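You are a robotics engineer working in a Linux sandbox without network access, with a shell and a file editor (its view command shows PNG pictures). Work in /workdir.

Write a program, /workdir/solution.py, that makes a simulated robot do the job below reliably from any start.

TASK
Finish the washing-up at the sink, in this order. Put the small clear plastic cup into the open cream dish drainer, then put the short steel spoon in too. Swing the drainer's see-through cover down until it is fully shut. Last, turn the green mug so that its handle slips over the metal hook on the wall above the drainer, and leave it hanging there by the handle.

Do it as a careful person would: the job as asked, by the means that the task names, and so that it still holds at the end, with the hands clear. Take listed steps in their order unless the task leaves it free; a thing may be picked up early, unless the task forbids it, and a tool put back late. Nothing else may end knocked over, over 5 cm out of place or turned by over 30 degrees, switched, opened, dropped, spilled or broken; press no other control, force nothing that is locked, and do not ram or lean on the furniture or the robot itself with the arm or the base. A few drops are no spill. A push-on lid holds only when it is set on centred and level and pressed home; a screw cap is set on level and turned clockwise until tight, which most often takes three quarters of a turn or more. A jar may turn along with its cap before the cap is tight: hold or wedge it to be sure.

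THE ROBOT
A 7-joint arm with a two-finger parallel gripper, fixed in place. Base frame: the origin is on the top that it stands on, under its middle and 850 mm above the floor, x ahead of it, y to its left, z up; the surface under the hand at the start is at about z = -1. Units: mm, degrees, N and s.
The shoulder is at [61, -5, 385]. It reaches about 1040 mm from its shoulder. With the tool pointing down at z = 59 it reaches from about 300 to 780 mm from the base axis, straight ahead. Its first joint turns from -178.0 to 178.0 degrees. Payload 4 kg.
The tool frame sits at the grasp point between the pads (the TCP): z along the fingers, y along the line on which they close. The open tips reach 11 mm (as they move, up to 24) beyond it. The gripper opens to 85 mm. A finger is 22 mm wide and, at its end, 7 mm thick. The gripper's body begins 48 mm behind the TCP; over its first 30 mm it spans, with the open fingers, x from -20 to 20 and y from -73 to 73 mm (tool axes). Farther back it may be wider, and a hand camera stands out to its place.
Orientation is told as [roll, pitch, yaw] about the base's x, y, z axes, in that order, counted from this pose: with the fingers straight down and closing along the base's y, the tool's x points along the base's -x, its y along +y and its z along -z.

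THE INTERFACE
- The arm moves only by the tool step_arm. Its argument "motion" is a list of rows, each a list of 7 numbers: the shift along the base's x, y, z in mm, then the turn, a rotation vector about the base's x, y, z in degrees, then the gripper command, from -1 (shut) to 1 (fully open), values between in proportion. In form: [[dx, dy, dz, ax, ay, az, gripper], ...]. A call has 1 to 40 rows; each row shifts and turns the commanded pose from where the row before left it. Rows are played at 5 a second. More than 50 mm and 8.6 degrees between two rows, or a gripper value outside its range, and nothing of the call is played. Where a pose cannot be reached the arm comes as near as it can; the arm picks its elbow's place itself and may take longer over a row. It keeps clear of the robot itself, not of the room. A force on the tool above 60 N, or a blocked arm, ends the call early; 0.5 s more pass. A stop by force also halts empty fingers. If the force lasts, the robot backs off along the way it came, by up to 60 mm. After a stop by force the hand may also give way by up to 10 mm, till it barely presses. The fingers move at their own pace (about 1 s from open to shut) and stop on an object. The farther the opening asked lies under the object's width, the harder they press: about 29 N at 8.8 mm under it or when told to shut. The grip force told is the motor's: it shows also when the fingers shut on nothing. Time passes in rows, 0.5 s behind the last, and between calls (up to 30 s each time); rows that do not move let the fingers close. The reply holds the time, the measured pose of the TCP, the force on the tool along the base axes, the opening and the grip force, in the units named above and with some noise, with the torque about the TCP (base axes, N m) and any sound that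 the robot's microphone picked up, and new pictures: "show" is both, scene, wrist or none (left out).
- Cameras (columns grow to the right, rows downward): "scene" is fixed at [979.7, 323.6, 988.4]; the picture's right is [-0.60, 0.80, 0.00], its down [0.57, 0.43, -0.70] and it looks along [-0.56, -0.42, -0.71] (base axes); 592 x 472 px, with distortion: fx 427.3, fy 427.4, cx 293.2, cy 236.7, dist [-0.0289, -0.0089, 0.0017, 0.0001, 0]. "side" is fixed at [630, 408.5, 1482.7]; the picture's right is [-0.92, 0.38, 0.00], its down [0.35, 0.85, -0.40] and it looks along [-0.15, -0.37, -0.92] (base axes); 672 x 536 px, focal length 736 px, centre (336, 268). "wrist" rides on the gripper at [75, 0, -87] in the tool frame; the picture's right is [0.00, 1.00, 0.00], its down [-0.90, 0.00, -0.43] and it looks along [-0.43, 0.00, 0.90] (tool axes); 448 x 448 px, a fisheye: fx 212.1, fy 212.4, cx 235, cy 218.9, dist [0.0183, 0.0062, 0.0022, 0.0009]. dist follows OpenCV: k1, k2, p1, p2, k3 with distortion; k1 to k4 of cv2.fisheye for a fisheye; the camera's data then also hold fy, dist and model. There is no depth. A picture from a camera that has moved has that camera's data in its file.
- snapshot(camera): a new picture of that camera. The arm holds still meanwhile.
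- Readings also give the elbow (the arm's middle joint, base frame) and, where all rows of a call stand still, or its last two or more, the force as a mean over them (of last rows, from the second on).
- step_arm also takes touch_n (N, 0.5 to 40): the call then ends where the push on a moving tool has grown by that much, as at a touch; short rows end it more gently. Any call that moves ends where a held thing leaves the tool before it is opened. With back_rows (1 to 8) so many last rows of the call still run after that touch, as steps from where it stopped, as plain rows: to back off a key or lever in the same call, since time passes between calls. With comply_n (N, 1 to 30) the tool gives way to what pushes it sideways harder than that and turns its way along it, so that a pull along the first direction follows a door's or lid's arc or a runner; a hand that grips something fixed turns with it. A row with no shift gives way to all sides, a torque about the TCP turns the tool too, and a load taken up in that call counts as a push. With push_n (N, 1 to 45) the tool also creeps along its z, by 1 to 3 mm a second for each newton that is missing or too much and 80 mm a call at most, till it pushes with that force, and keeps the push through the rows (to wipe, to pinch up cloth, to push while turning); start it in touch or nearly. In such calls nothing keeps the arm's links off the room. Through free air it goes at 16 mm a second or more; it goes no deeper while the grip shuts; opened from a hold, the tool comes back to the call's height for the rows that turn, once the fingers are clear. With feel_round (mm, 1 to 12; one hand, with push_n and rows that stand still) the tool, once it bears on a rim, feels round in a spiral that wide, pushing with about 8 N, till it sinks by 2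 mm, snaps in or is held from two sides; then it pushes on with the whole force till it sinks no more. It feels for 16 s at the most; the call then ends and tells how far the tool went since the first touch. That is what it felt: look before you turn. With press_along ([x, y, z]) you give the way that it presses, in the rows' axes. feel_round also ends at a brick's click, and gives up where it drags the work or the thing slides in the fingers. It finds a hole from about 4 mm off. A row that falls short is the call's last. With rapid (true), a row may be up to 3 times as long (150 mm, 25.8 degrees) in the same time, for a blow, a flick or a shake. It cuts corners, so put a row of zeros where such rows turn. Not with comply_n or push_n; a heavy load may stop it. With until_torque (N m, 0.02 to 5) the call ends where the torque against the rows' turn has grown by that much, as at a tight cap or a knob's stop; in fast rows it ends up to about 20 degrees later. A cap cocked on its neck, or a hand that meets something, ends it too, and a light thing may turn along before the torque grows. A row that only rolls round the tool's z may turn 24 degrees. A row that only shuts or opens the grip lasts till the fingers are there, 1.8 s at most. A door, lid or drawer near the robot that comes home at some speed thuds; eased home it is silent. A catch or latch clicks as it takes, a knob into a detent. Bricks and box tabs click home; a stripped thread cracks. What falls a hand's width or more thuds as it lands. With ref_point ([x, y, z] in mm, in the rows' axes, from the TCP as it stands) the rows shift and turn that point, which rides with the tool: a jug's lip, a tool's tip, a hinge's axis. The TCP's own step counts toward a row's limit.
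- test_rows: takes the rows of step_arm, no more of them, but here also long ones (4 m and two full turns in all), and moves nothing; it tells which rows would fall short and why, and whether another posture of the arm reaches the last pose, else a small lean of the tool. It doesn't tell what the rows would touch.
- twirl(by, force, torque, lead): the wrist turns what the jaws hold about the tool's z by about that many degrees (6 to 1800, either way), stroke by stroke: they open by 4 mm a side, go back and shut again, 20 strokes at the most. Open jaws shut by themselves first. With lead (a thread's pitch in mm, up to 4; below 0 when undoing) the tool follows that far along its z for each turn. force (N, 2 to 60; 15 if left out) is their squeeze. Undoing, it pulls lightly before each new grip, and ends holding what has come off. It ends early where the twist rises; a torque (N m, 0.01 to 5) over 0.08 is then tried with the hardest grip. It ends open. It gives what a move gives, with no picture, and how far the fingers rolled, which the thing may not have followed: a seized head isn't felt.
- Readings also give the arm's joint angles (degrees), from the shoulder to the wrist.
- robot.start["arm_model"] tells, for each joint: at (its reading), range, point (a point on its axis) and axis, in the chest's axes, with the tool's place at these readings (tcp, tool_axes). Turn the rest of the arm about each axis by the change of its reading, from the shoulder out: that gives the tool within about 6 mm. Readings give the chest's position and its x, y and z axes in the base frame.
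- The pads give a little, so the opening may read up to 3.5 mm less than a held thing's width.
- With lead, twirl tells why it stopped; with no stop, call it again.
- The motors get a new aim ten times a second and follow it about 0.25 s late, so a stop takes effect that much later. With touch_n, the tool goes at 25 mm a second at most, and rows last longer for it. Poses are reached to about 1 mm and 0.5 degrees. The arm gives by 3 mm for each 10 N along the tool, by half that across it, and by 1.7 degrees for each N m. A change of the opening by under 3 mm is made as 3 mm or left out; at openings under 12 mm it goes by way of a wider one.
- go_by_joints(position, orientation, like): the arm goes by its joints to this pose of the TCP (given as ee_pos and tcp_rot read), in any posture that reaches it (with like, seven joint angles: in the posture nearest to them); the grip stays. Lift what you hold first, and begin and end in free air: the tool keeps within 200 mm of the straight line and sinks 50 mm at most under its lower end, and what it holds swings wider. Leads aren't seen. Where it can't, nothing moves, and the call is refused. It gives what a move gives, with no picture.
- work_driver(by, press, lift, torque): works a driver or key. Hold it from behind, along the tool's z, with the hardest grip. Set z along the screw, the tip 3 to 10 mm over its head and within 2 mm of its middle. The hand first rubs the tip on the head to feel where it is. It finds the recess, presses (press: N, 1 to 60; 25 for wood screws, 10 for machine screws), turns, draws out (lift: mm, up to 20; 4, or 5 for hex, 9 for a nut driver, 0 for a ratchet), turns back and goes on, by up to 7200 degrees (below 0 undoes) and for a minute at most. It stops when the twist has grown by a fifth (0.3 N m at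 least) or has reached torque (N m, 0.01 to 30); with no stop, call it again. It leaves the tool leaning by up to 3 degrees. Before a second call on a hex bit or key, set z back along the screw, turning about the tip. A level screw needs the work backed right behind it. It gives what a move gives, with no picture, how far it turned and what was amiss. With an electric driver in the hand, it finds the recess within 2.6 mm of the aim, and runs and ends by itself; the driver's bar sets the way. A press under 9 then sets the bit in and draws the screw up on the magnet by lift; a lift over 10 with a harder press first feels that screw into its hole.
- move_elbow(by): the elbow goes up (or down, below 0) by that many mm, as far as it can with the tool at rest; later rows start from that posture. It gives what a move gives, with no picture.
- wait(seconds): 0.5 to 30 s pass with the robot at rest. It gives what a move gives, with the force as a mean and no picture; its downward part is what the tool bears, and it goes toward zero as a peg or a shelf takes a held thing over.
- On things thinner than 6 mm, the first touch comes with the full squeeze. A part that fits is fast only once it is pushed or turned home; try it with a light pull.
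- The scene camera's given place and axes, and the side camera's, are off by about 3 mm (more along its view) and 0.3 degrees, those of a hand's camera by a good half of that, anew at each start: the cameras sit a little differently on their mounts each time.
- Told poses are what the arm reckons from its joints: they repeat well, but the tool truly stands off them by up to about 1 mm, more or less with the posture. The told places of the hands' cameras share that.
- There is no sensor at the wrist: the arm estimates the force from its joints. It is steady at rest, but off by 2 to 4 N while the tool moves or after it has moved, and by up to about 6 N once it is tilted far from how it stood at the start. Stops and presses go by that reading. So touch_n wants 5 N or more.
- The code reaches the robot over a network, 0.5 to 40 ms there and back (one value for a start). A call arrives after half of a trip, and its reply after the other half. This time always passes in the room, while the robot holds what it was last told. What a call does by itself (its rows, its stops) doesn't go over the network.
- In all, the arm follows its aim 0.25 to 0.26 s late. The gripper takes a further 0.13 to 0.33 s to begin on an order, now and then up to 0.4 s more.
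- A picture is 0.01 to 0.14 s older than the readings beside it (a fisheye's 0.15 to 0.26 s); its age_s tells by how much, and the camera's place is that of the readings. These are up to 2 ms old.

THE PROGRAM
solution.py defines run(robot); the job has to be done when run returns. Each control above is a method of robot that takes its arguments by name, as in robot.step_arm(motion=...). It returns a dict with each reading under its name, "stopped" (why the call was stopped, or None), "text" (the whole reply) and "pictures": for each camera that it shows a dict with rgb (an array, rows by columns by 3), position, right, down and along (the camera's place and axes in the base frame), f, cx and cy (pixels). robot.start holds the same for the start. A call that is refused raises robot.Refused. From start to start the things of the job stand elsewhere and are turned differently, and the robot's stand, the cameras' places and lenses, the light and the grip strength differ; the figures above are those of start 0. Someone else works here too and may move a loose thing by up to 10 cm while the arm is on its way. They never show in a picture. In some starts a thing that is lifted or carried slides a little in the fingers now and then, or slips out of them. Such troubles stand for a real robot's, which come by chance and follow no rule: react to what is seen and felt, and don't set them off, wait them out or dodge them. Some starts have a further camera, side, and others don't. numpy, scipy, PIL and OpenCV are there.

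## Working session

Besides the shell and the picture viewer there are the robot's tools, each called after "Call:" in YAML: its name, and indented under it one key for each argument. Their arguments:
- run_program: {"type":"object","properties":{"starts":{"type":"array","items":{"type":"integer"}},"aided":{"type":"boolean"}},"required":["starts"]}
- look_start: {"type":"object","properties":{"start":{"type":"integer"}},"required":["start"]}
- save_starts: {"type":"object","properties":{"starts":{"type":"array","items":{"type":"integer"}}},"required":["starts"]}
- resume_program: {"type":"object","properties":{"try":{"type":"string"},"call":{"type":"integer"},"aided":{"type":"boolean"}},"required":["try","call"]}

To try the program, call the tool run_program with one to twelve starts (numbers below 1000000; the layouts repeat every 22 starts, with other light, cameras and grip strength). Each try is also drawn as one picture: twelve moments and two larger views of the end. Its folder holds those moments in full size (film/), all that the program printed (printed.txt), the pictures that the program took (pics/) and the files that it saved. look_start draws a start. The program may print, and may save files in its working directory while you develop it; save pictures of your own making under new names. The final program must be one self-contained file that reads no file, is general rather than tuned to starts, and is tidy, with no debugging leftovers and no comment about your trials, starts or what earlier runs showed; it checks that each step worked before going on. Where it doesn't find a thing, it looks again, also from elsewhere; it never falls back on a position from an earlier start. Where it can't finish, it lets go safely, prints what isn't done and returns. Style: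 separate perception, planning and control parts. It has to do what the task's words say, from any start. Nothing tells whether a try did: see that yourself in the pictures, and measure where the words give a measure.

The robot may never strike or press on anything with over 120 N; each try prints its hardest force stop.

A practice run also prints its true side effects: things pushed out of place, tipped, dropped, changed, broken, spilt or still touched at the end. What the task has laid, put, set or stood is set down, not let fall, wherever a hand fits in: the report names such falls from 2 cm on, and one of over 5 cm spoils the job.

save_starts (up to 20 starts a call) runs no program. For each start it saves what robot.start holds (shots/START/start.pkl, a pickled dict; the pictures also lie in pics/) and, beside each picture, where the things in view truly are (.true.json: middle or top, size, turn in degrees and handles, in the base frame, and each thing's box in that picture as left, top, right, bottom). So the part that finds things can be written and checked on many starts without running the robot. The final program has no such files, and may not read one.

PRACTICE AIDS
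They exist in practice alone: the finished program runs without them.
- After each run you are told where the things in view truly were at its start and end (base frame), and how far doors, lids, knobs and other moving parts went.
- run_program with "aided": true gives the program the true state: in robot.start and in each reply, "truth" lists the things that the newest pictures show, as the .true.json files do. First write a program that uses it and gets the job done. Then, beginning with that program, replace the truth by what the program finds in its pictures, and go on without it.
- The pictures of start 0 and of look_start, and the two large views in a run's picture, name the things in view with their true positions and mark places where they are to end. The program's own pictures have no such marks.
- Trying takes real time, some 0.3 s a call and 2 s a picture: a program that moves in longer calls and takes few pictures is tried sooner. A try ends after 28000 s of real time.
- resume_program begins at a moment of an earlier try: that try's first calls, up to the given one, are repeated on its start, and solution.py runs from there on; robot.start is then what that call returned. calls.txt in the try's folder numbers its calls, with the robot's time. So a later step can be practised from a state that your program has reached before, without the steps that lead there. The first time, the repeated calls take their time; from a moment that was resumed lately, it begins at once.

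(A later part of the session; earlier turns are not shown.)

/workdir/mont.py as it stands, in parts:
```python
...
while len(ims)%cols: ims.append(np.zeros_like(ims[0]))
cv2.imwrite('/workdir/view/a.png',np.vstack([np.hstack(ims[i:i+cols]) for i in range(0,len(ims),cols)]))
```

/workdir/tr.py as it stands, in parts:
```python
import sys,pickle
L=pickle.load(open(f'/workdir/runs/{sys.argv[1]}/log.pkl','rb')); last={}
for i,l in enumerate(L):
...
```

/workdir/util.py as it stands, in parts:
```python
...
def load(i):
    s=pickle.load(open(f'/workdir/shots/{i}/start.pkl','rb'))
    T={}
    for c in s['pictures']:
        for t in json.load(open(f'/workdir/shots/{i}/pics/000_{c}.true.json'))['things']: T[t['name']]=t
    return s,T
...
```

```bash
cd /workdir; cat runs/016_start0/printed.txt | cut -c1-120 | head -60
```

```text
[570.0, 143.0, 7.0] 0.0 4
grip 39.6 25.9 [1.2 0.5 1.3] 102.0
   30 102.7 [-39.8  -1.7  19.3] 6 39.6 28.3 False
   50 103.5 [-40.   -2.6  20.4] 7 39.6 27.3 False
   50 104.2 [-39.4  -2.5  20. ] 7 39.6 28.1 False
   50 105.2 [-39.9  -2.7  20.3] 7 39.6 28.0 False
   50 106.3 [-39.4  -2.5  19.5] 7 39.6 28.2 False
   50 107.2 [-40.   -2.4  20.2] 7 39.6 27.5 False
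   50 108.2 [-40.   -3.1  19.4] 7 39.6 28.3 False
   50 109.2 [-39.7  -4.7  19.8] 8 39.1 26.9 False
   50 110.2 [-39.9  -4.5  19.6] 9 39.1 27.5 False
   50 111.2 [-40.3  -4.4  20.6] 8 39.1 26.9 False
   50 112.2 [-40.1  -4.3  20.6] 9 39.1 27.3 False
   50 113.2 [-39.8  -4.8  20.5] 9 39.1 27.5 False
   8 114.3 [-39.8  -4.1  20. ] 9 39.1 27.4 False
[567.0, 142.0, 7.0] -7.0 4
grip 39.6 25.9 [-0.5  1.6  1.9] 128.1
   30 128.8 [-39.6  -0.2  19.3] 4 39.6 28.2 False
   50 129.5 [-38.9  -0.1  18.7] 4 39.6 28.8 False
   50 131.0 [-38.8  -0.4  18.7] 4 39.6 28.4 False
   50 132.7 [-38.8  -0.   19.4] 4 39.6 28.5 False
   50 133.6 [-38.3   0.2  18.4] 4 39.6 28.8 False
   50 135.3 [-39.2  -0.4  18.7] 4 39.6 28.5 False
   50 136.9 [-38.8  -0.   19.6] 4 39.6 28.6 False
   50 138.6 [-38.5  -0.6  19.3] 4 39.6 28.7 False
   50 140.3 [-38.8  -0.   18.8] 4 39.6 28.3 False
   50 142.0 [-38.9  -1.7  20. ] 7 39.6 28.0 False
   50 143.0 [-38.6  -0.9  19.3] 7 39.6 28.2 False
   50 144.0 [-38.5  -2.3  19.9] 7 39.6 28.1 False
   8 144.9 [-39.4  -1.6  19.5] 7 39.6 28.2 False
[565.0, 142.0, 7.0] -10.0 4
grip 39.6 26.0 [-0.2 -0.7  1.6] 158.5
   30 159.4 [-39.5   0.3  18.6] 4 39.6 28.1 False
   50 160.1 [-39.1   0.5  19.6] 4 39.6 28.9 False
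   50 160.8 [-39.5   0.2  18.9] 4 39.6 28.9 False
   50 161.9 [-39.6   0.2  18.7] 4 39.6 28.5 False
   50 162.8 [-39.1   0.   19.3] 4 39.6 28.6 False
   50 163.7 [-38.9   0.4  19.6] 8 39.6 28.4 False
   50 165.4 [-38.7   0.6  19.3] 8 39.6 28.0 False
   50 167.1 [-38.7   0.6  19.5] 15 38.4 25.5 False
   50 168.8 [-38.9   0.5  18.8] 15 38.4 25.0 False
   50 169.8 [-38.9   0.9  18.9] 15 38.4 25.6 False
   50 170.8 [-38.9   0.4  19.1] 15 38.4 25.0 False
   50 172.4 [-39.5   0.2  19.6] 15 38.4 25.5 False
   8 173.5 [-38.8   0.5  19.2] 15 38.4 25.5 False
[565.0, 141.0, 7.0] -6.0 4
grip 14.7 27.5 [0.2 0.3 0.4] 186.9
   30 188.3 [-1.   0.7 21. ] 4 14.7 29.3 False
   50 189.1 [-0.9 -0.3 20.3] 4 14.7 28.8 False
   50 189.8 [-1.1  0.7 21.3] 4 14.7 28.9 False
   50 191.5 [-0.6 -0.  20.2] 4 14.7 28.3 False
   50 192.6 [-1.2 -0.3 20.9] 4 14.7 28.4 False
   50 193.6 [-0.9 -0.2 21.1] 4 14.7 28.6 False
   50 194.6 [-1.3  0.8 21.1] 4 14.7 28.6 False
   50 195.5 [-1.3  0.2 20.2] 4 14.7 29.2 False
   50 196.4 [-1.6 -0.1 21. ] 1 14.7 28.4 False
   50 197.3 [-1.4 -0.  21.4] 1 14.7 28.8 False
   50 198.4 [-0.9  0.2 21.3] 1 14.7 28.5 False
   50 199.3 [-1.5  0.6 21.5] 1 14.7 28.8 False
   8 200.2 [-1.3  0.6 21.5] 2 14.7 29.0 False
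```

```bash
cd /workdir; cat > mt.py <<'EOF'
import sys,pickle,cv2,numpy as np,glob
# usage: mt.py runglob cols scale cam tag...
cols=int(sys.argv[2]); sc=float(sys.argv[3]); cam=sys.argv[4]; ims=[]
for tag in sys.argv[5:]:
  for f in sorted(glob.glob(f'/workdir/runs/{sys.argv[1]}/log.pkl')):
    L=pickle.load(open(f,'rb'))
    for k,l in enumerate(L):
        if l['tag']==tag and l['cam']==cam:
            im=l['pic']['rgb'][...,::-1]; n=int(448*sc); h,w=im.shape[:2]; m=min(h,w); im=im[(h-m)//2:(h+m)//2,(w-m)//2:(w+m)//2]
            im=cv2.resize(im,(n,n),interpolation=cv2.INTER_CUBIC); cv2.putText(im,f"{f.split('/')[-2]} {k} {tag}",(5,15),0,0.5,(0,0,255),1); ims.append(im); break
while len(ims)%cols: ims.append(np.zeros_like(ims[0]))
cv2.imwrite('/workdir/view/a.png',np.vstack([np.hstack(ims[i:i+cols]) for i in range(0,len(ims),cols)]))
EOF
python3 mt.py '013_start*' 4 0.95 wrist survey cuphover
```

```text
(no output)
```

View /workdir/view/a.png

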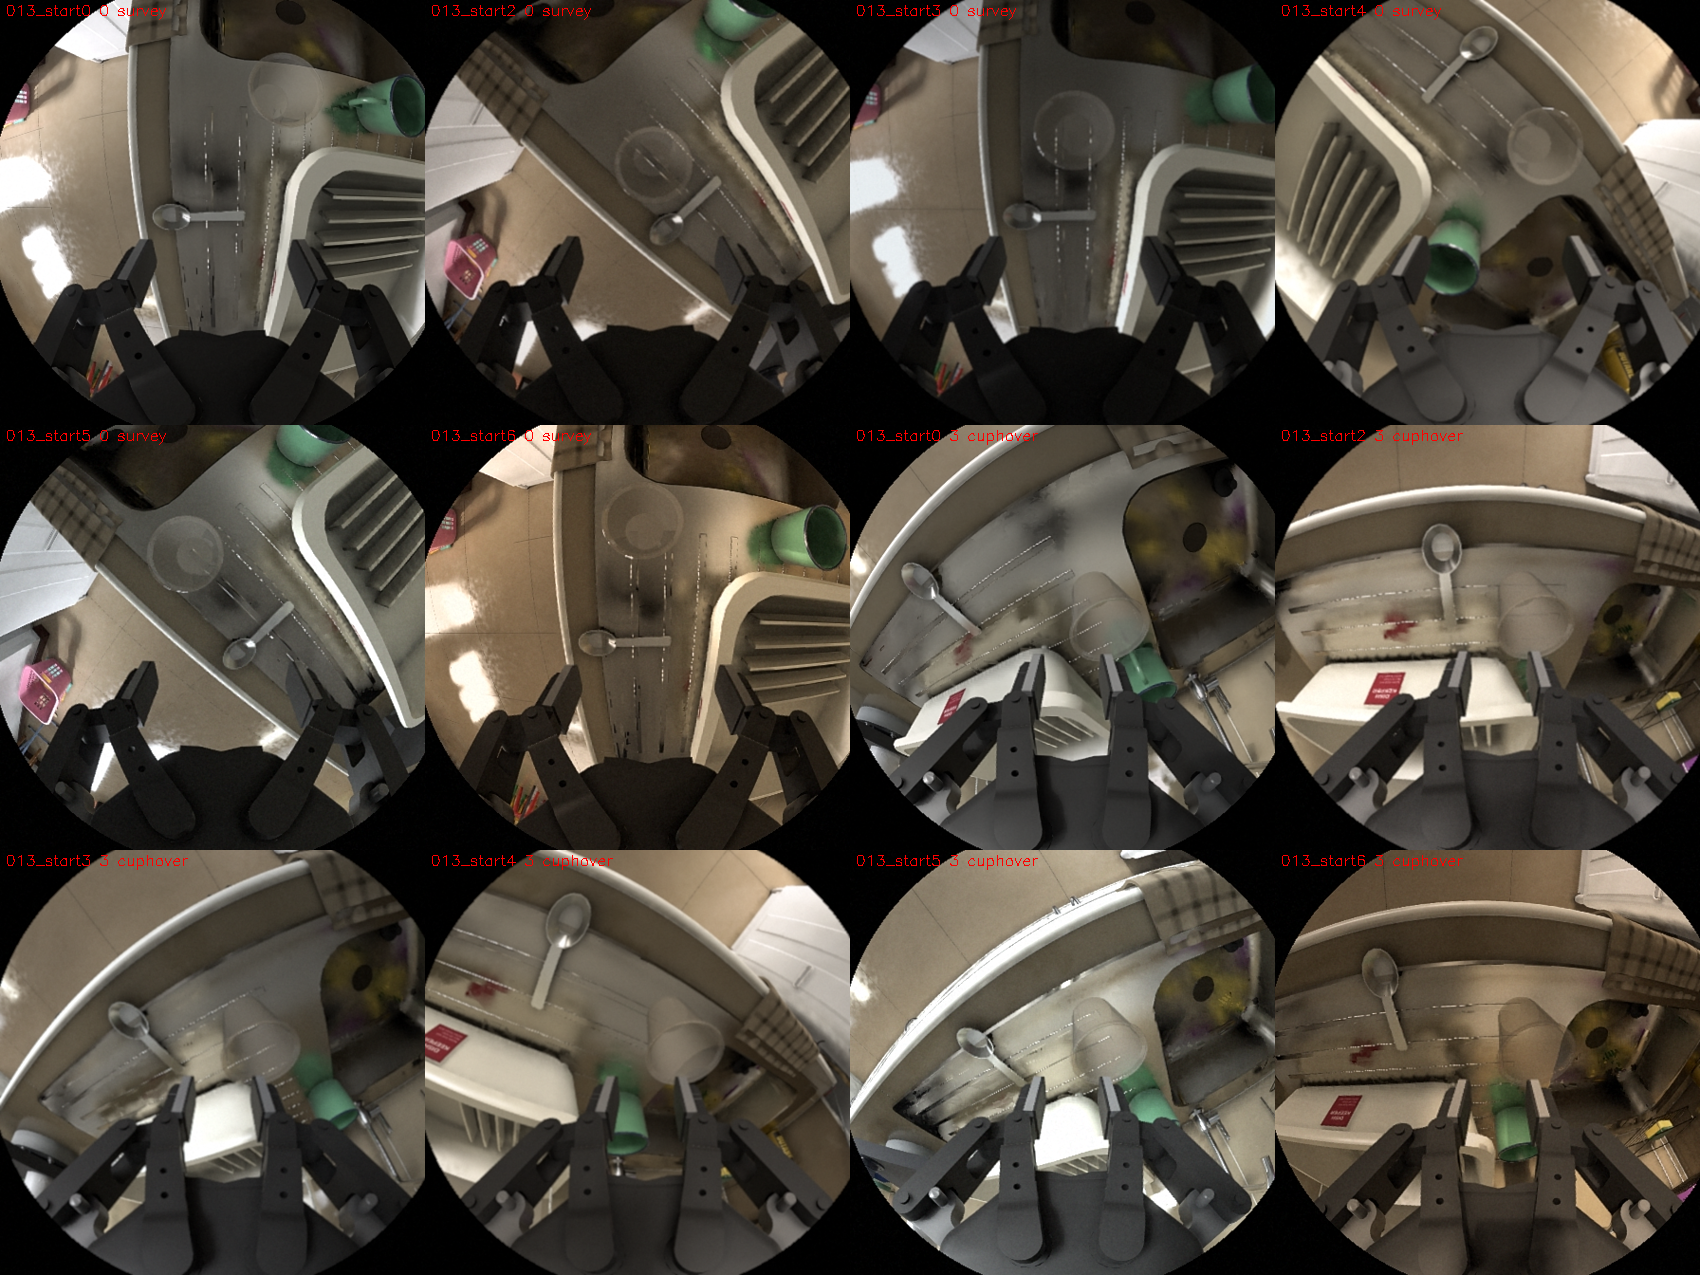

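```bash
cd /workdir; ls; ls src dev runs; wc -l src/* dev/*; cat src/0_common.py src/1_shapes.py
```

```text
all.txt
dev
mk.sh
mont.py
mt.py
pics
runs
shots
solution.py
src
start0
tr.py
util.py
view
x.sh
dev:
base.py
common_test.py
e1.py
e2.py
e3.py
e4.py
e5.py
e6.py
e7.py
e8.py
e9.py
exp.py
flow1.py
kin.py
model.py
models.py
spy.py
t1.py
t2.py
t3.py
t4.py
t5.py
t6.py
t7.py
t8.py
t9.py

runs:
003_start0
004_start0
005_start1
006_start2
007_start2
008_start2
009_start2
010_start2
011_start2
012_start0
012_start1
013_start0
013_start2
013_start3
013_start4
013_start5
013_start6
014_start2
015_start0
016_start0

src:
0_common.py
1_shapes.py
3_planning.py
3b_plans.py
4_control.py
  102 src/0_common.py
   30 src/1_shapes.py
  312 src/3_planning.py
  127 src/3b_plans.py
   91 src/4_control.py
   50 dev/base.py
    7 dev/common_test.py
   16 dev/e1.py
   25 dev/e2.py
   56 dev/e3.py
   38 dev/e4.py
   29 dev/e5.py
   10 dev/e6.py
   26 dev/e7.py
    7 dev/e8.py
   15 dev/e9.py
   27 dev/exp.py
  104 dev/flow1.py
   23 dev/kin.py
    1 dev/model.py
    2 dev/models.py
   30 dev/spy.py
    8 dev/t1.py
   38 dev/t2.py
   20 dev/t3.py
   16 dev/t4.py
   33 dev/t5.py
   11 dev/t6.py
   22 dev/t7.py
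   16 dev/t8.py
   10 dev/t9.py
 1302 total
"""Washing-up at the sink: cup and spoon into the drainer, cover shut, mug onto its hook.

Lengths are in mm, angles in degrees, forces in N. Poses are 4x4 matrices in the base frame.
The drainer's own frame lies on the counter under the middle of the cover's hinge:
x along the hinge (towards the ribs), y out of the drainer's front, z up.
"""
import itertools
from dataclasses import dataclass, replace

import cv2
import numpy as np
from scipy import ndimage, optimize
from scipy.spatial.transform import Rotation

# ======================================================================================
# Geometry
# ======================================================================================

X, Y, Z = np.eye(3)


class Trouble(Exception):
    """A step did not work out."""


def unit(v):
    v = np.asarray(v, float)
    return v / np.linalg.norm(v, axis=-1, keepdims=True)


def heading(angle):
    """Level unit vector(s) at this angle from x."""
    a = np.radians(angle)
    return np.stack([np.cos(a), np.sin(a), np.zeros_like(a)], -1)


def bearing(v):
    return np.degrees(np.arctan2(v[1], v[0]))


def wrap(angle):
    return (angle + 180) % 360 - 180


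def shift(*offset):
    pose = np.eye(4)
    pose[:3, 3] = np.hstack(offset)
    return pose


def turn(axis, angle, about=(0, 0, 0)):
    pose = np.eye(4)
    pose[:3, :3] = Rotation.from_rotvec(unit(axis) * angle, degrees=True).as_matrix()
    pose[:3, 3] = about - pose[:3, :3] @ about
    return pose


def frame(origin, z, x):
    """The pose at origin with this z axis and its x axis as near to x as can be."""
    z = unit(z)
    x = unit(x - z * np.dot(x, z))
    pose = shift(origin)
    pose[:3, :3] = np.column_stack([x, np.cross(z, x), z])
    return pose


def standing(x, y, z, yaw):
    return shift(x, y, z) @ turn(Z, yaw)


def invert(pose):
    return np.linalg.inv(pose)


def apply(pose, points):
    return np.asarray(points, float) @ pose[:3, :3].T + pose[:3, 3]


def difference(a, b):
    """Shift and rotation vector that take pose a to pose b."""
    return b[:3, 3] - a[:3, 3], Rotation.from_matrix(b[:3, :3] @ a[:3, :3].T).as_rotvec(degrees=True)


def distance(a, b):
    """How far two poses are apart, in mm and in degrees."""
    move, spin = difference(a, b)
    return np.linalg.norm(move), np.linalg.norm(spin)


def subdivide(poses, step, angle):
    """The poses after the first, with so many more between them that no gap exceeds step or angle."""
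    result = []
    for a, b in zip(poses, poses[1:]):
        move, spin = difference(a, b)
        count = max(1, int(np.ceil(max(np.linalg.norm(move) / step, np.linalg.norm(spin) / angle))))
        for part in np.arange(1, count + 1) / count:
            pose = shift(a[:3, 3] + part * move)
            pose[:3, :3] = Rotation.from_rotvec(part * spin, degrees=True).as_matrix() @ a[:3, :3]
            result.append(pose)
    return result


# ======================================================================================
# Shapes of the things and of the hand
# ======================================================================================

COUNTER_Z = 3.0
TUB_RIM_Z, TUB_FLOOR_Z = 127.0, 18.0
TUB_RIM = (200.0, -162.0, 222.0, 52.0)          # half width, back, front, corner radius
TUB_RIM_WIDTH = 17.0
HINGE = np.array([0.0, 0.0, 279.0])
COVER_OPEN = 112.0
COVER_PROFILE = [(0, 279), (120, 274), (175, 246), (208, 195), (212, 130)]      # (y, z) when shut
TAB = np.array([0.0, 222.0, 133.0])             # middle of the cover's white tab when shut
TAB_SIZE = (100.0, 24.0, 5.0)

CUP_HEIGHT, CUP_TOP_R, CUP_FOOT_R = 81.0, 37.0, 24.0
MUG_HEIGHT, MUG_R = 78.0, 39.0
MUG_HANDLE = [(40, 66.5), (54, 66), (64, 60), (67, 50), (66, 30), (58, 20), (40, 13.5)]      # (x, z) of its middle line
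HOOK_WIRE = [(10.5, 545), (10.5, 498), (15, 489), (25, 485.5), (36, 489), (41, 496), (42.5, 512)]
WALL_BEHIND_HINGE = 175.0

FINGER_REACH = 24.0                             # the shut fingers' tips beyond the TCP
FULL_OPENING = 85.0
CAMERA_IN_TOOL = frame((75, 0, -87), (-0.43, 0, 0.903), X)


def cover_pose(angle):
    """The motion, in the drainer's frame, that opens the shut cover by this angle."""
    return turn(X, angle, HINGE)
```

```bash
cd /workdir; cat src/3_planning.py
```

```text
# ======================================================================================
# Planning
# ======================================================================================

class ArmModel:
    """Kinematics of the arm for whole batches of joint angles, and its outline as balls."""

    # (from joint, to joint, part of the way, radius) and (joint, offset along its axis, radius)
    LINK_BALLS = [(1, 3, .2, 58), (1, 3, .35, 50), (1, 3, .5, 48), (1, 3, .65, 50), (1, 3, .82, 58),
                  (3, 5, .2, 56), (3, 5, .35, 46), (3, 5, .5, 41), (3, 5, .65, 40), (3, 5, .82, 48),
                  (5, 6, .3, 48), (5, 6, .55, 40), (5, 6, .8, 40)]
    JOINT_BALLS = [(3, -28, 54), (3, 28, 54), (5, -22, 44), (5, 22, 44)]

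    def __init__(self, start):
        model = start["arm_model"]
        chest = shift(start["chest position"])
        chest[:3, :3] = np.transpose(start["chest axes"])
        self.at = np.array(model["at"])
        self.low, self.high = np.transpose(model["range"])
        self.points = apply(chest, model["point"])
        self.axes = unit(np.array(model["axis"]) @ chest[:3, :3].T)
        x, _, z = np.array(model["tool_axes"])
        self.home = chest @ frame(model["tcp"], z, x)

    def forward(self, joints):
        """Tool poses, joint points and joint axes for joints of shape (n, 7)."""
        count = len(joints)
        spins = np.radians(joints - self.at)[..., None] * self.axes
        turns = Rotation.from_rotvec(spins.reshape(-1, 3)).as_matrix().reshape(count, 7, 3, 3)
        motion = np.tile(np.eye(4), (count, 1, 1))
        points, axes = np.empty((2, count, 7, 3))
        for i in range(7):
            points[:, i] = motion[:, :3, :3] @ self.points[i] + motion[:, :3, 3]
            axes[:, i] = motion[:, :3, :3] @ self.axes[i]
            motion[:, :3, :3] = motion[:, :3, :3] @ turns[:, i]
            motion[:, :3, 3] = points[:, i] - motion[:, :3, :3] @ self.points[i]
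        return motion @ self.home, points, axes

    def solve(self, joints, goal, rounds):
        """Least-motion steps towards the goal, as the robot takes them; gives joints and misses."""
        for done in range(rounds + 1):
            tools, points, axes = self.forward(joints)
            spin = Rotation.from_matrix(goal[:3, :3] @ tools[:, :3, :3].transpose(0, 2, 1)).as_rotvec()
            error = np.hstack([(goal[:3, 3] - tools[:, :3, 3]) / 1000, 0.3 * spin])
            miss = 1000 * np.abs(error).max(1)
            if done == rounds or miss.max() < 0.2:
                return joints, miss
            effect = np.concatenate([np.cross(axes, tools[:, None, :3, 3] - points) / 1000, 0.3 * axes], 2)
            damped = effect.transpose(0, 2, 1) @ effect + 1e-4 * np.eye(6)
            step = (effect @ np.linalg.solve(damped, error[..., None]))[..., 0]
            step *= np.minimum(1, 0.5 / (np.abs(step).max(1, keepdims=True) + 1e-9))
            joints = np.clip(joints + np.degrees(step), self.low, self.high)

    def track(self, joints, poses):
        """Joint paths (n, poses, 7) that follow the poses from these joints, and their worst misses."""
        path, worst = [], np.zeros(len(joints))
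        for pose in poses:
            joints, miss = self.solve(joints, pose, 3)
            path.append(joints)
            worst = np.maximum(worst, miss)
        return np.stack(path, 1), worst

    def slack(self, joints):
        """Degrees left to the nearest joint limit; a stretched elbow counts as one."""
        low = self.low + 10 * (np.arange(7) == 3)
        return np.minimum(joints - low, self.high - joints).min(-1)

    def balls(self, joints, hand):
        """Centres (n, balls, 3) and radii of the arm's balls, followed by those of the hand."""
        tools, points, axes = self.forward(joints)
        centres = [points[:, a] + part * (points[:, b] - points[:, a]) for a, b, part, _ in self.LINK_BALLS]
        centres += [points[:, joint] + offset * axes[:, joint] for joint, offset, _ in self.JOINT_BALLS]
        carried = hand[:, :3] @ tools[:, :3, :3].transpose(0, 2, 1) + tools[:, None, :3, 3]
        radii = [ball[-1] for ball in self.LINK_BALLS + self.JOINT_BALLS]
        return np.concatenate([np.stack(centres, 1), carried], 1), np.r_[radii, hand[:, 3]]


def hand_balls(opening, fingers=True, load=()):
    """The hand as balls (x, y, z, radius) in the tool frame, with those of what it carries."""
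    balls = [(0, 0, -135, 40), (0, 0, -105, 40), (-40, 0, -100, 25), (82, 0, -98, 21), (55, 0, -115, 14),
             (58, 0, -155, 22), (0, 0, -66, 22)]
    for side in (-1, 1):
        balls += [(58, 30 * side, -155, 22), (0, (42 + opening / 9) * side, -70, 22),
                  (0, (opening / 2 + 13) * side, -34 - (FULL_OPENING - opening) / 12, 20)]
        if fingers:
            tip = FINGER_REACH - 13 * (opening / FULL_OPENING) ** 2
            balls += [(0, (opening / 2 + 3) * side, tip - depth, 11) for depth in (8, 28)]
    return np.array(balls + list(load), float)


def box(pose, low, high):
    """A box as (pose of its middle, half sizes)."""
    low, high = np.array(low, float), np.array(high, float)
    return pose @ shift((low + high) / 2), (high - low) / 2


def panels(pose, profile, half_width):
    """Thin boxes along a (y, z) profile that is drawn out along x."""
    boxes = []
    for a, b in zip(profile, profile[1:]):
        run = np.array([0.0, b[0] - a[0], b[1] - a[1]])
        boxes.append(box(pose @ frame((0, *a), run, X), (-half_width, -3, 0), (half_width, 3, np.linalg.norm(run))))
    return boxes


def drainer_boxes(drainer, cover_angle):
    """The tub with its ribs and fixed hood, and the cover unless its angle is None."""
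    half, back, front, _ = TUB_RIM
    boxes = [box(drainer, (-half + 20, back + 20, 0), (half - 20, front - 20, TUB_FLOOR_Z)),
             box(drainer, (-5, -100, 0), (140, 155, 55))]
    boxes += panels(drainer, [(front - 35, 0), (front - 20, TUB_RIM_Z)], half - 25)
    boxes += [box(drainer, (-half + 15, front - 18, TUB_RIM_Z - 14), (half - 15, front + 2, TUB_RIM_Z + 2)),
              box(drainer, (-half, back, 0), (half, back + 35, 210))]
    boxes += panels(drainer, [(back + 10, 200), (-100, 270), (0, 279)], 190)
    for side in (np.eye(4), np.diag([-1.0, 1, 1, 1])):
        boxes += [box(drainer @ side, (half - 32, back, 0), (half - 16, front - 25, TUB_RIM_Z)),
                  box(drainer @ side, (half - 18, back, TUB_RIM_Z - 14), (half + 2, front - 15, TUB_RIM_Z + 2)),
                  box(drainer @ side, (182, back + 10, TUB_RIM_Z), (191, 3, 275))]
        if cover_angle is not None:
            cover = drainer @ cover_pose(cover_angle) @ side
            boxes += [box(cover, (182, 0, 128), (192, 150, 270)), box(cover, (182, 150, 128), (192, 210, 215))]
    if cover_angle is not None:
        cover = drainer @ cover_pose(cover_angle)
        boxes += panels(cover, COVER_PROFILE, 192)
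        boxes.append(box(cover, TAB - np.divide(TAB_SIZE, 2), TAB + np.divide(TAB_SIZE, 2)))
    return boxes


def kitchen_boxes(wall):
    """Counter, wall, hook and tap around a frame that lies on the counter under the hook's foot."""
    return [box(np.eye(4), (-2000, -2000, -100), (2000, 2000, COUNTER_Z)),
            box(wall, (-2000, -200, 0), (2000, 0, 2000)),
            box(wall, (-4, 0, 482), (4, 46, 520)),
            box(wall, (285, 12, 0), (345, 102, 262)),
            box(wall, (305, 72, 200), (365, 224, 268))]


def stand_boxes():
    """The robot's own plate, first link and camera mast."""
    base = np.eye(4)
    return [box(base, (-95, -132, 0), (122, 215, 102)), box(base, (15, -45, 0), (105, 45, 300)),
            box(base, (-80, 145, 0), (-30, 195, 1000))]


class Space:
    """Boxes that the robot has to keep clear of."""

    def __init__(self, boxes):
        self.inverse = np.array([invert(pose) for pose, _ in boxes], np.float32)
        self.half = np.array([half for _, half in boxes], np.float32)

    def gaps(self, centres, radii):
        """Distance from each ball to the nearest box."""
        flat = np.ascontiguousarray(centres.reshape(-1, 3).T, np.float32)
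        nearest = np.full(flat.shape[1], np.inf, np.float32)
        for inverse, half in zip(self.inverse, self.half):
            outside = np.abs(inverse[:3, :3] @ flat + inverse[:3, 3:]) - half[:, None]
            np.maximum(outside, 0, out=outside)
            np.minimum(nearest, np.einsum("ij,ij->j", outside, outside), out=nearest)
        return np.sqrt(nearest).reshape(centres.shape[:-1]) - radii


@dataclass
class Plan:
    """A stretch of tool poses, with the grip (the tool in the thing's frame) and the thing's goal."""

    poses: list
    penalty: float = 0.0
    grip: np.ndarray = None
    goal: object = None
    score: float = 0.0
    joints: np.ndarray = None
    end: np.ndarray = None


class Planner:
    """Picks postures for stretches of tool motion, and finds joint paths between postures."""

    TRAVEL_WEIGHTS = np.array([1.0, 1.0, 0.7, 0.7, 0.45, 0.45, 0.25])
    TRAVEL_GAP = 35.0

    def __init__(self, model):
        self.model = model
        self.random = np.random.default_rng(0)

    def gaps(self, joints, space, hand):
        """Clearance of the arm and of the hand, for joints of any leading shape."""
        centres, radii = self.model.balls(joints.reshape(-1, 7), hand)
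        gaps = space.gaps(centres, radii)
        shape = joints.shape[:-1]
        return gaps[:, :-len(hand)].min(1).reshape(shape), gaps[:, -len(hand):].min(1).reshape(shape)

    @classmethod
    def travel(cls, a, b):
        return np.linalg.norm((a - b) * cls.TRAVEL_WEIGHTS, axis=-1)

    def postures(self, pose, joints, count=80):
        """A spread of joint angles that put the tool at this pose."""
        seeds = self.random.uniform(self.model.low, self.model.high, (count, 7)) * [.6, .6, .7, .8, .9, .8, .9]
        seeds[:count // 4] = joints + self.random.normal(0, 25, (count // 4, 7))
        seeds[0] = joints
        found, miss = self.model.solve(np.clip(seeds, self.model.low, self.model.high), pose, 30)
        return found[miss < 0.5]

    def rate(self, starts, poses, space, hand):
        """How well the tool can follow the poses from each posture (below 0 it cannot), and the last postures."""
        paths, miss = self.model.track(starts, subdivide(poses[:1] + poses, 25, 6))
        arm_gap, hand_gap = (gap.min(1) for gap in self.gaps(paths, space, hand))
        slack = self.model.slack(paths).min(1)
        wrist_bend = np.abs(paths[..., 5]).min(1)
        jump = np.abs(np.diff(paths, axis=1, prepend=paths[:, :1])).max((1, 2))
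        score = (100 + np.minimum(arm_gap, 30) + np.minimum(arm_gap, 60) + 2 * np.minimum(hand_gap, 20)
                 + 2 * np.minimum(slack, 15) + 1.5 * np.minimum(wrist_bend, 30) - np.maximum(jump - 12, 0))
        fault = np.minimum.reduce([arm_gap - 15, hand_gap, slack - 2, wrist_bend - 10, 1.5 - miss, 30 - jump])
        return np.where(fault < 0, fault, score), paths[:, -1]

    def rank(self, plans, joints, space, hand, wanted=8, effort=0.15):
        """Some of the best plans that the arm can follow, best first, each with its score and first posture."""
        hopes = []
        for plan in plans:
            poses = np.array(plan.poses)
            poses = np.concatenate([poses, (poses[1:] + poses[:-1]) / 2])
            centres = hand[:, :3] @ poses[:, :3, :3].transpose(0, 2, 1) + poses[:, None, :3, 3]
            gap = space.gaps(centres, hand[:, 3]).min()
            if gap > 0:
                hopes.append((2 * min(gap, 20) - plan.penalty + self.random.uniform(0, 1), plan))
        found = []
        for _, plan in sorted(hopes, key=lambda hope: -hope[0]):
            starts = self.postures(plan.poses[0], joints)
            if not len(starts):
                continue
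            rating, ends = self.rate(starts, plan.poses, space, hand)
            if rating.max() > 0:
                score = np.where(rating > 0, rating - plan.penalty - effort * self.travel(starts, joints), -np.inf)
                found.append(replace(plan, score=score.max(), joints=starts[score.argmax()], end=ends[score.argmax()]))
            if len(found) == wanted:
                break
        return sorted(found, key=lambda plan: -plan.score)

    def choose(self, plans, joints, space, hand, wanted=8, effort=0.15):
        found = self.rank(plans, joints, space, hand, wanted, effort)
        if not found:
            raise Trouble("no clear way for the arm was found")
        return found[0]

    def choose_with_sequel(self, plans, joints, space, hand, sequels, effort):
        """The plan that scores best together with the best of the plans that can follow it."""
        pairs = [(plan, sequel) for plan in self.rank(plans, joints, space, hand, 14)
                 for sequel in self.rank(sequels(plan), plan.end, space, hand, 2, effort)[:1]]
        if not pairs:
            raise Trouble("no clear way for the arm was found")
        return max(pairs, key=lambda pair: pair[0].score + pair[1].score)[0]

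    def route(self, start, goal, space, hand):
        """Joint waypoints from start to goal that keep clear (two trees grown until they meet)."""
        ends = np.array([start, goal])
        end_gaps = np.minimum(*self.gaps(ends, space, hand))

        def free_part(a, b):
            """How much of each straight piece from a to b is clear."""
            count = int(np.clip(self.travel(a, b).max() / 1.5, 4, 90))
            parts = np.arange(1, count + 1) / count
            joints = a[:, None] + parts[:, None] * (b - a)[:, None]
            near_ends = end_gaps - 2 + 0.8 * self.travel(joints[..., None, :], ends)
            clear = np.minimum(*self.gaps(joints, space, hand)) >= np.minimum(self.TRAVEL_GAP, near_ends.min(-1))
            return np.cumprod(clear, 1).sum(1) / count

        if free_part(ends[:1], ends[1:])[0] == 1:
            return [start, goal]
        return self.shorten(self.connect(ends, free_part), free_part)

    def connect(self, ends, free_part):
        trees = [[[end]] for end in ends]
        for _ in range(60):
            for tree, end in zip(trees, ends):
                tips = np.array([branch[-1] for branch in tree])
                spread = self.random.uniform(3, 35, (40, 1)) / self.TRAVEL_WEIGHTS ** 0.5
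                aims = tips[self.random.integers(len(tips), size=40)] + spread * self.random.normal(size=(40, 7))
                aims = np.clip(aims, self.model.low + 4, self.model.high - 4)
                nearest = self.travel(aims[:, None], tips).argmin(1)
                for index, aim, part in zip(nearest, aims, free_part(tips[nearest], aims)):
                    if part > 0.3:
                        tree.append(tree[index] + [tips[index] + part * (aim - tips[index])])
            first, second = (self.random.integers(len(tree), size=40) for tree in trees)
            second[:15] = 0
            a, b = (np.array([tree[i][-1] for i in picks]) for tree, picks in zip(trees, (first, second)))
            joined = [trees[0][i] + trees[1][k][::-1] for i, k, part in zip(first, second, free_part(a, b)) if part == 1]
            if joined:
                return min(joined, key=self.length)
        raise Trouble("no clear path for the arm was found")

    def length(self, path):
        return self.travel(np.array(path[1:]), np.array(path[:-1])).sum() + 8 * len(path)

    def shorten(self, path, free_part):
        """Drops waypoints and draws the others in, as long as the path stays clear."""
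        for _ in range(4):
            index = 1
            while index < len(path) - 1:
                before, here, after = path[index - 1:index + 2]
                if free_part(before[None], after[None])[0] == 1:
                    del path[index]
                    continue
                line = before + self.random.uniform(0, 1, (16, 1)) * (after - before)
                tries = here + self.random.uniform(0, 1, (16, 7)) * self.random.uniform(0.2, 1, (16, 1)) * (line - here)
                befores, afters = np.tile(before, (16, 1)), np.tile(after, (16, 1))
                clear = np.minimum(free_part(befores, tries), free_part(tries, afters)) == 1
                path[index] = min([here, *tries[clear]], key=lambda via: self.length([before, via, after]))
                index += 1
        return path
```

```bash
cd /workdir; cat src/3b_plans.py src/4_control.py
```

```text
HOVER = 75.0
MUG_BALLS = [(0, 0, 22, 45), (0, 0, 56, 45), (60, 0, 28, 15), (60, 0, 57, 15)]


def raised(pose, height):
    return shift(0, 0, height) @ pose


def backed(pose, length):
    return pose @ shift(0, 0, -length)


def carried_balls(grip, balls):
    """Balls of a held thing, from its own frame into the tool's."""
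    balls = np.array(balls, float)
    balls[:, :3] = apply(invert(grip), balls[:, :3])
    return balls.tolist()


def rim_grip(radius, height, azimuth, side, lean=0.0, tilt=0.0):
    """The tool pose, in a vessel's frame, that pinches its wall with one finger inside."""
    spot = np.array([radius, 0.0, height])
    return turn(Z, azimuth) @ turn(X, tilt, spot - 8 * Z) @ turn(Y, lean, spot) @ frame(spot, -Z, side * Y)


def view_pose(eye, target, up, pitch=20.0):
    """The tool pose that puts the camera at eye, with the target well above the fingers in its picture."""
    return frame(eye, np.subtract(target, eye), up) @ turn(Y, -pitch) @ invert(CAMERA_IN_TOOL)


def views_from_above(target, height):
    """Plans for looking down on a spot, from straight above or else from nearer the robot or higher up."""
    inwards = -unit(target * [1, 1, 0])
    return [Plan([view_pose(target + (height + rise) * Z + offset * inwards, target, heading(yaw))], 0.4 * (offset + rise))
            for offset, rise in ((0, 0), (60, 0), (0, 80), (120, 80)) for yaw in range(0, 360, 45)]


def views_from(eye, target):
    """Plans for looking at a target from this eye, with the hand rolled any way."""
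    level = frame(eye, np.subtract(target, eye), Z)
    return [Plan([view_pose(eye, target, (level @ turn(Z, roll))[:3, 0])]) for roll in range(0, 360, 45)]


def way_into_drainer(drainer, pick, grip, spot):
    """Poses of the tool that carry a thing from its place over the drainer's front to high above a spot."""
    height = TUB_RIM_Z + 26
    start = invert(drainer) @ pick
    yaws = bearing(start[:3, 0]) + np.array([0.2, 0.85]) * wrap(bearing(spot[:3, 0]) - bearing(start[:3, 0]))
    stops = [raised(start, height - start[2, 3]),
             standing(start[0, 3], max(start[1, 3], 250), height, yaws[0]),
             standing(spot[0, 3] + 20, max(spot[1, 3], 200), height, yaws[1]),
             raised(spot, height - spot[2, 3])]
    return [drainer @ stop @ grip for stop in stops]


def lowering_plans(drainer, grip, spot):
    """The plan for going from there down to just above the spot."""
    return [Plan([drainer @ raised(spot, height) @ grip for height in (TUB_RIM_Z + 26 - spot[2, 3], 12)])]


def cup_plans(drainer, cup):
    """Plans for taking the cup by its wall and standing it in the drainer."""
    plans = []
    own_yaw = bearing((invert(drainer) @ cup)[:3, 0])
    for yaw, side, tilt, final in itertools.product(range(0, 360, 30), (1, -1), (0, -15, 15), (60, 90, 120)):
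        grip = rim_grip(CUP_TOP_R - 1, CUP_HEIGHT - 5, yaw - own_yaw, side, 8, tilt)
        spot = standing(-108, 36, TUB_FLOOR_Z, own_yaw + final - yaw)
        if abs(wrap(yaw - final)) <= 150:
            poses = [backed(cup @ grip, HOVER), cup @ grip] + way_into_drainer(drainer, cup, grip, spot)
            plans.append(Plan(poses, abs(tilt) * 2 + abs(wrap(yaw - final)) * 0.1, grip, spot))
    return plans


def spoon_plans(drainer, spoon):
    """Plans for taking the spoon by its neck and laying it beside the cup."""
    plans = []
    spots = [(-88, 122, 25), (-88, 122, 0), (-75, 118, 35), (-52, 105, 80)]
    for side, tilt, (rank, (x, y, yaw)), flip in itertools.product((1, -1), (0, -20, 20), enumerate(spots), (0, 180)):
        grip = turn(Y, tilt, (3, 0, 0)) @ frame((3, 0, FINGER_REACH), -Z, side * X)
        spot = standing(x, y, TUB_FLOOR_Z, yaw + flip)
        poses = [backed(spoon @ grip, HOVER + 25), raised(spoon @ grip, 14)]
        plans.append(Plan(poses + way_into_drainer(drainer, spoon, grip, spot), abs(tilt) * 2 + rank * 5, grip, spot))
    return plans


def cover_arc(drainer, grip, angle):
    """Poses of the tool that lead the tab from this angle to just above its seat."""
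    return [drainer @ cover_pose(a) @ grip for a in np.linspace(angle, 4, int(angle / 6) + 2)]


def cover_plans(drainer, angle):
    plans = []
    for skew, side in itertools.product((0, 15, 30, 45, -15), (1, -1)):
        grip = turn(Z, skew, TAB) @ frame(TAB + 21 * Y, -Y, side * X)
        arc = cover_arc(drainer, grip, angle)
        plans.append(Plan([backed(arc[0], 60)] + arc + [backed(arc[-1], 60)], abs(skew) * 0.3, grip))
    return plans


def mug_plans(mug):
    """Plans for pinching the mug's rim anywhere but at the handle, and lifting it a little."""
    plans = []
    for azimuth, side, tilt in itertools.product(range(60, 301, 15), (1, -1), (0, -10, 10, -20, 20, -30, 30)):
        grip = rim_grip(MUG_R - 2, MUG_HEIGHT - 6, azimuth, side, 0, tilt)
        penalty = 0.6 * abs(tilt) + 0.2 * max(azimuth - 195, 75 - azimuth, 0)
        plans.append(Plan([backed(mug @ grip, HOVER), mug @ grip, raised(mug @ grip, 60)], penalty, grip))
    return plans


def mug_on_hook(hook, out, height, along, swing, skew, pitch):
    """The mug lying mouth towards the robot, with a point of its handle's outer bar at (out, height).

    At swing 0 the handle points at the wall, at swing 90 it points up.
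    """
    attitude = turn(Z, -skew) @ turn(Y, pitch) @ turn(X, -swing) @ frame((0, 0, 0), -X, -Y)
    return hook @ shift(0, out, height) @ attitude @ shift(-67, 0, -along)


def hanging_plans(hook, grip):
    """Plans that bring the handle before the hook, over it and down on it, turn the mug down and draw back."""
    stages = [(85, 545, 45, 0), (27, 535, 45, 0), (27, 497, 45, 0)]
    stages += [(25, 495, 45 + swing / 10, swing) for swing in (15, 30, 45, 60)]
    plans = []
    for skew, pitch, penalty in ((20, 28, 0), (22, 35, 5), (25, 42, 12)):
        poses = [mug_on_hook(hook, *stage, skew, pitch) @ grip for stage in stages]
        plans.append(Plan(poses + [backed(poses[-1], 70)], penalty, grip, (skew, pitch)))
    return plans
# ======================================================================================
# Control
# ======================================================================================

TOOL_DOWN = np.diag([-1.0, 1.0, -1.0])


class Arm:
    """Turns poses and joint paths into calls of the robot, and keeps its latest readings."""

    def __init__(self, robot):
        self.robot = robot
        self.model = ArmModel(robot.start)
        self.reply = robot.start
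        self.aim = self.pose
        self.asked_opening = FULL_OPENING

    @property
    def pose(self):
        pose = shift(self.reply["ee_pos"])
        pose[:3, :3] = Rotation.from_euler("xyz", self.reply["tcp_rot"], degrees=True).as_matrix() @ TOOL_DOWN
        return pose

    @property
    def joints(self):
        return np.array(self.reply["joint angles"], float)

    @property
    def opening(self):
        return self.reply["gripper_width"]

    @property
    def force(self):
        return np.array(self.reply["wrist_force"], float)

    def play(self, poses, **options):
        """One row for each pose; gives the reason if the robot stopped early."""
        grip = 2 * self.asked_opening / FULL_OPENING - 1
        for first in range(0, len(poses), 40):
            batch = poses[first:first + 40]
            rows = [[*map(float, np.hstack(difference(a, b))), grip] for a, b in zip([self.aim] + batch, batch)]
            self.reply = self.robot.step_arm(motion=rows, **options)
            if self.reply["stopped"]:
                self.aim = self.pose
                return self.reply["stopped"]
            self.aim = batch[-1]
        return None

    def move(self, poses, speed=150, turn_speed=35, **options):
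        """Goes straight from pose to pose, setting off and arriving gently."""
        rows = subdivide([self.aim] + list(poses), speed / 5, turn_speed / 5)
        if len(rows) > 2 and "touch_n" not in options:
            halves = [subdivide([a, b], *(np.array(distance(a, b)) / 1.9 + 1e-6))
                      for a, b in ((self.aim, rows[0]), (rows[-2], rows[-1]))]
            rows = halves[0] + rows[1:-1] + halves[1]
        return self.play(rows, **options)

    def grip(self, opening):
        self.asked_opening = opening
        return self.play([self.aim])

    def hop(self, joints):
        """Goes by the joints to this posture, or to one next to it if the robot refuses."""
        for nearby in joints + np.outer([0, 0.04, 0.08, 0.15], self.joints - joints):
            pose = self.model.forward(nearby[None])[0][0]
            angles = Rotation.from_matrix(pose[:3, :3] @ TOOL_DOWN).as_euler("xyz", degrees=True)
            try:
                self.reply = self.robot.go_by_joints(position=pose[:3, 3].tolist(), orientation=angles.tolist(),
                                                     like=nearby.tolist())
            except self.robot.Refused:
                continue
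            self.aim = self.pose if self.reply["stopped"] else pose
            return self.reply["stopped"]
        return self.move(self.model.forward(np.linspace(self.joints, joints, 8)[1:])[0])

    def follow(self, route):
        """Goes along straight pieces between the joint waypoints."""
        for a, b in zip(route, route[1:]):
            for joints in np.linspace(a, b, int(np.ceil(Planner.travel(a, b) / 45)) + 1)[1:]:
                stop = self.hop(joints)
                if stop:
                    return stop
        return None

    def rest(self, seconds=0.5):
        self.reply = self.robot.wait(seconds=seconds)

    def picture(self, camera="wrist"):
        return self.robot.snapshot(camera=camera)["pictures"][camera]
```

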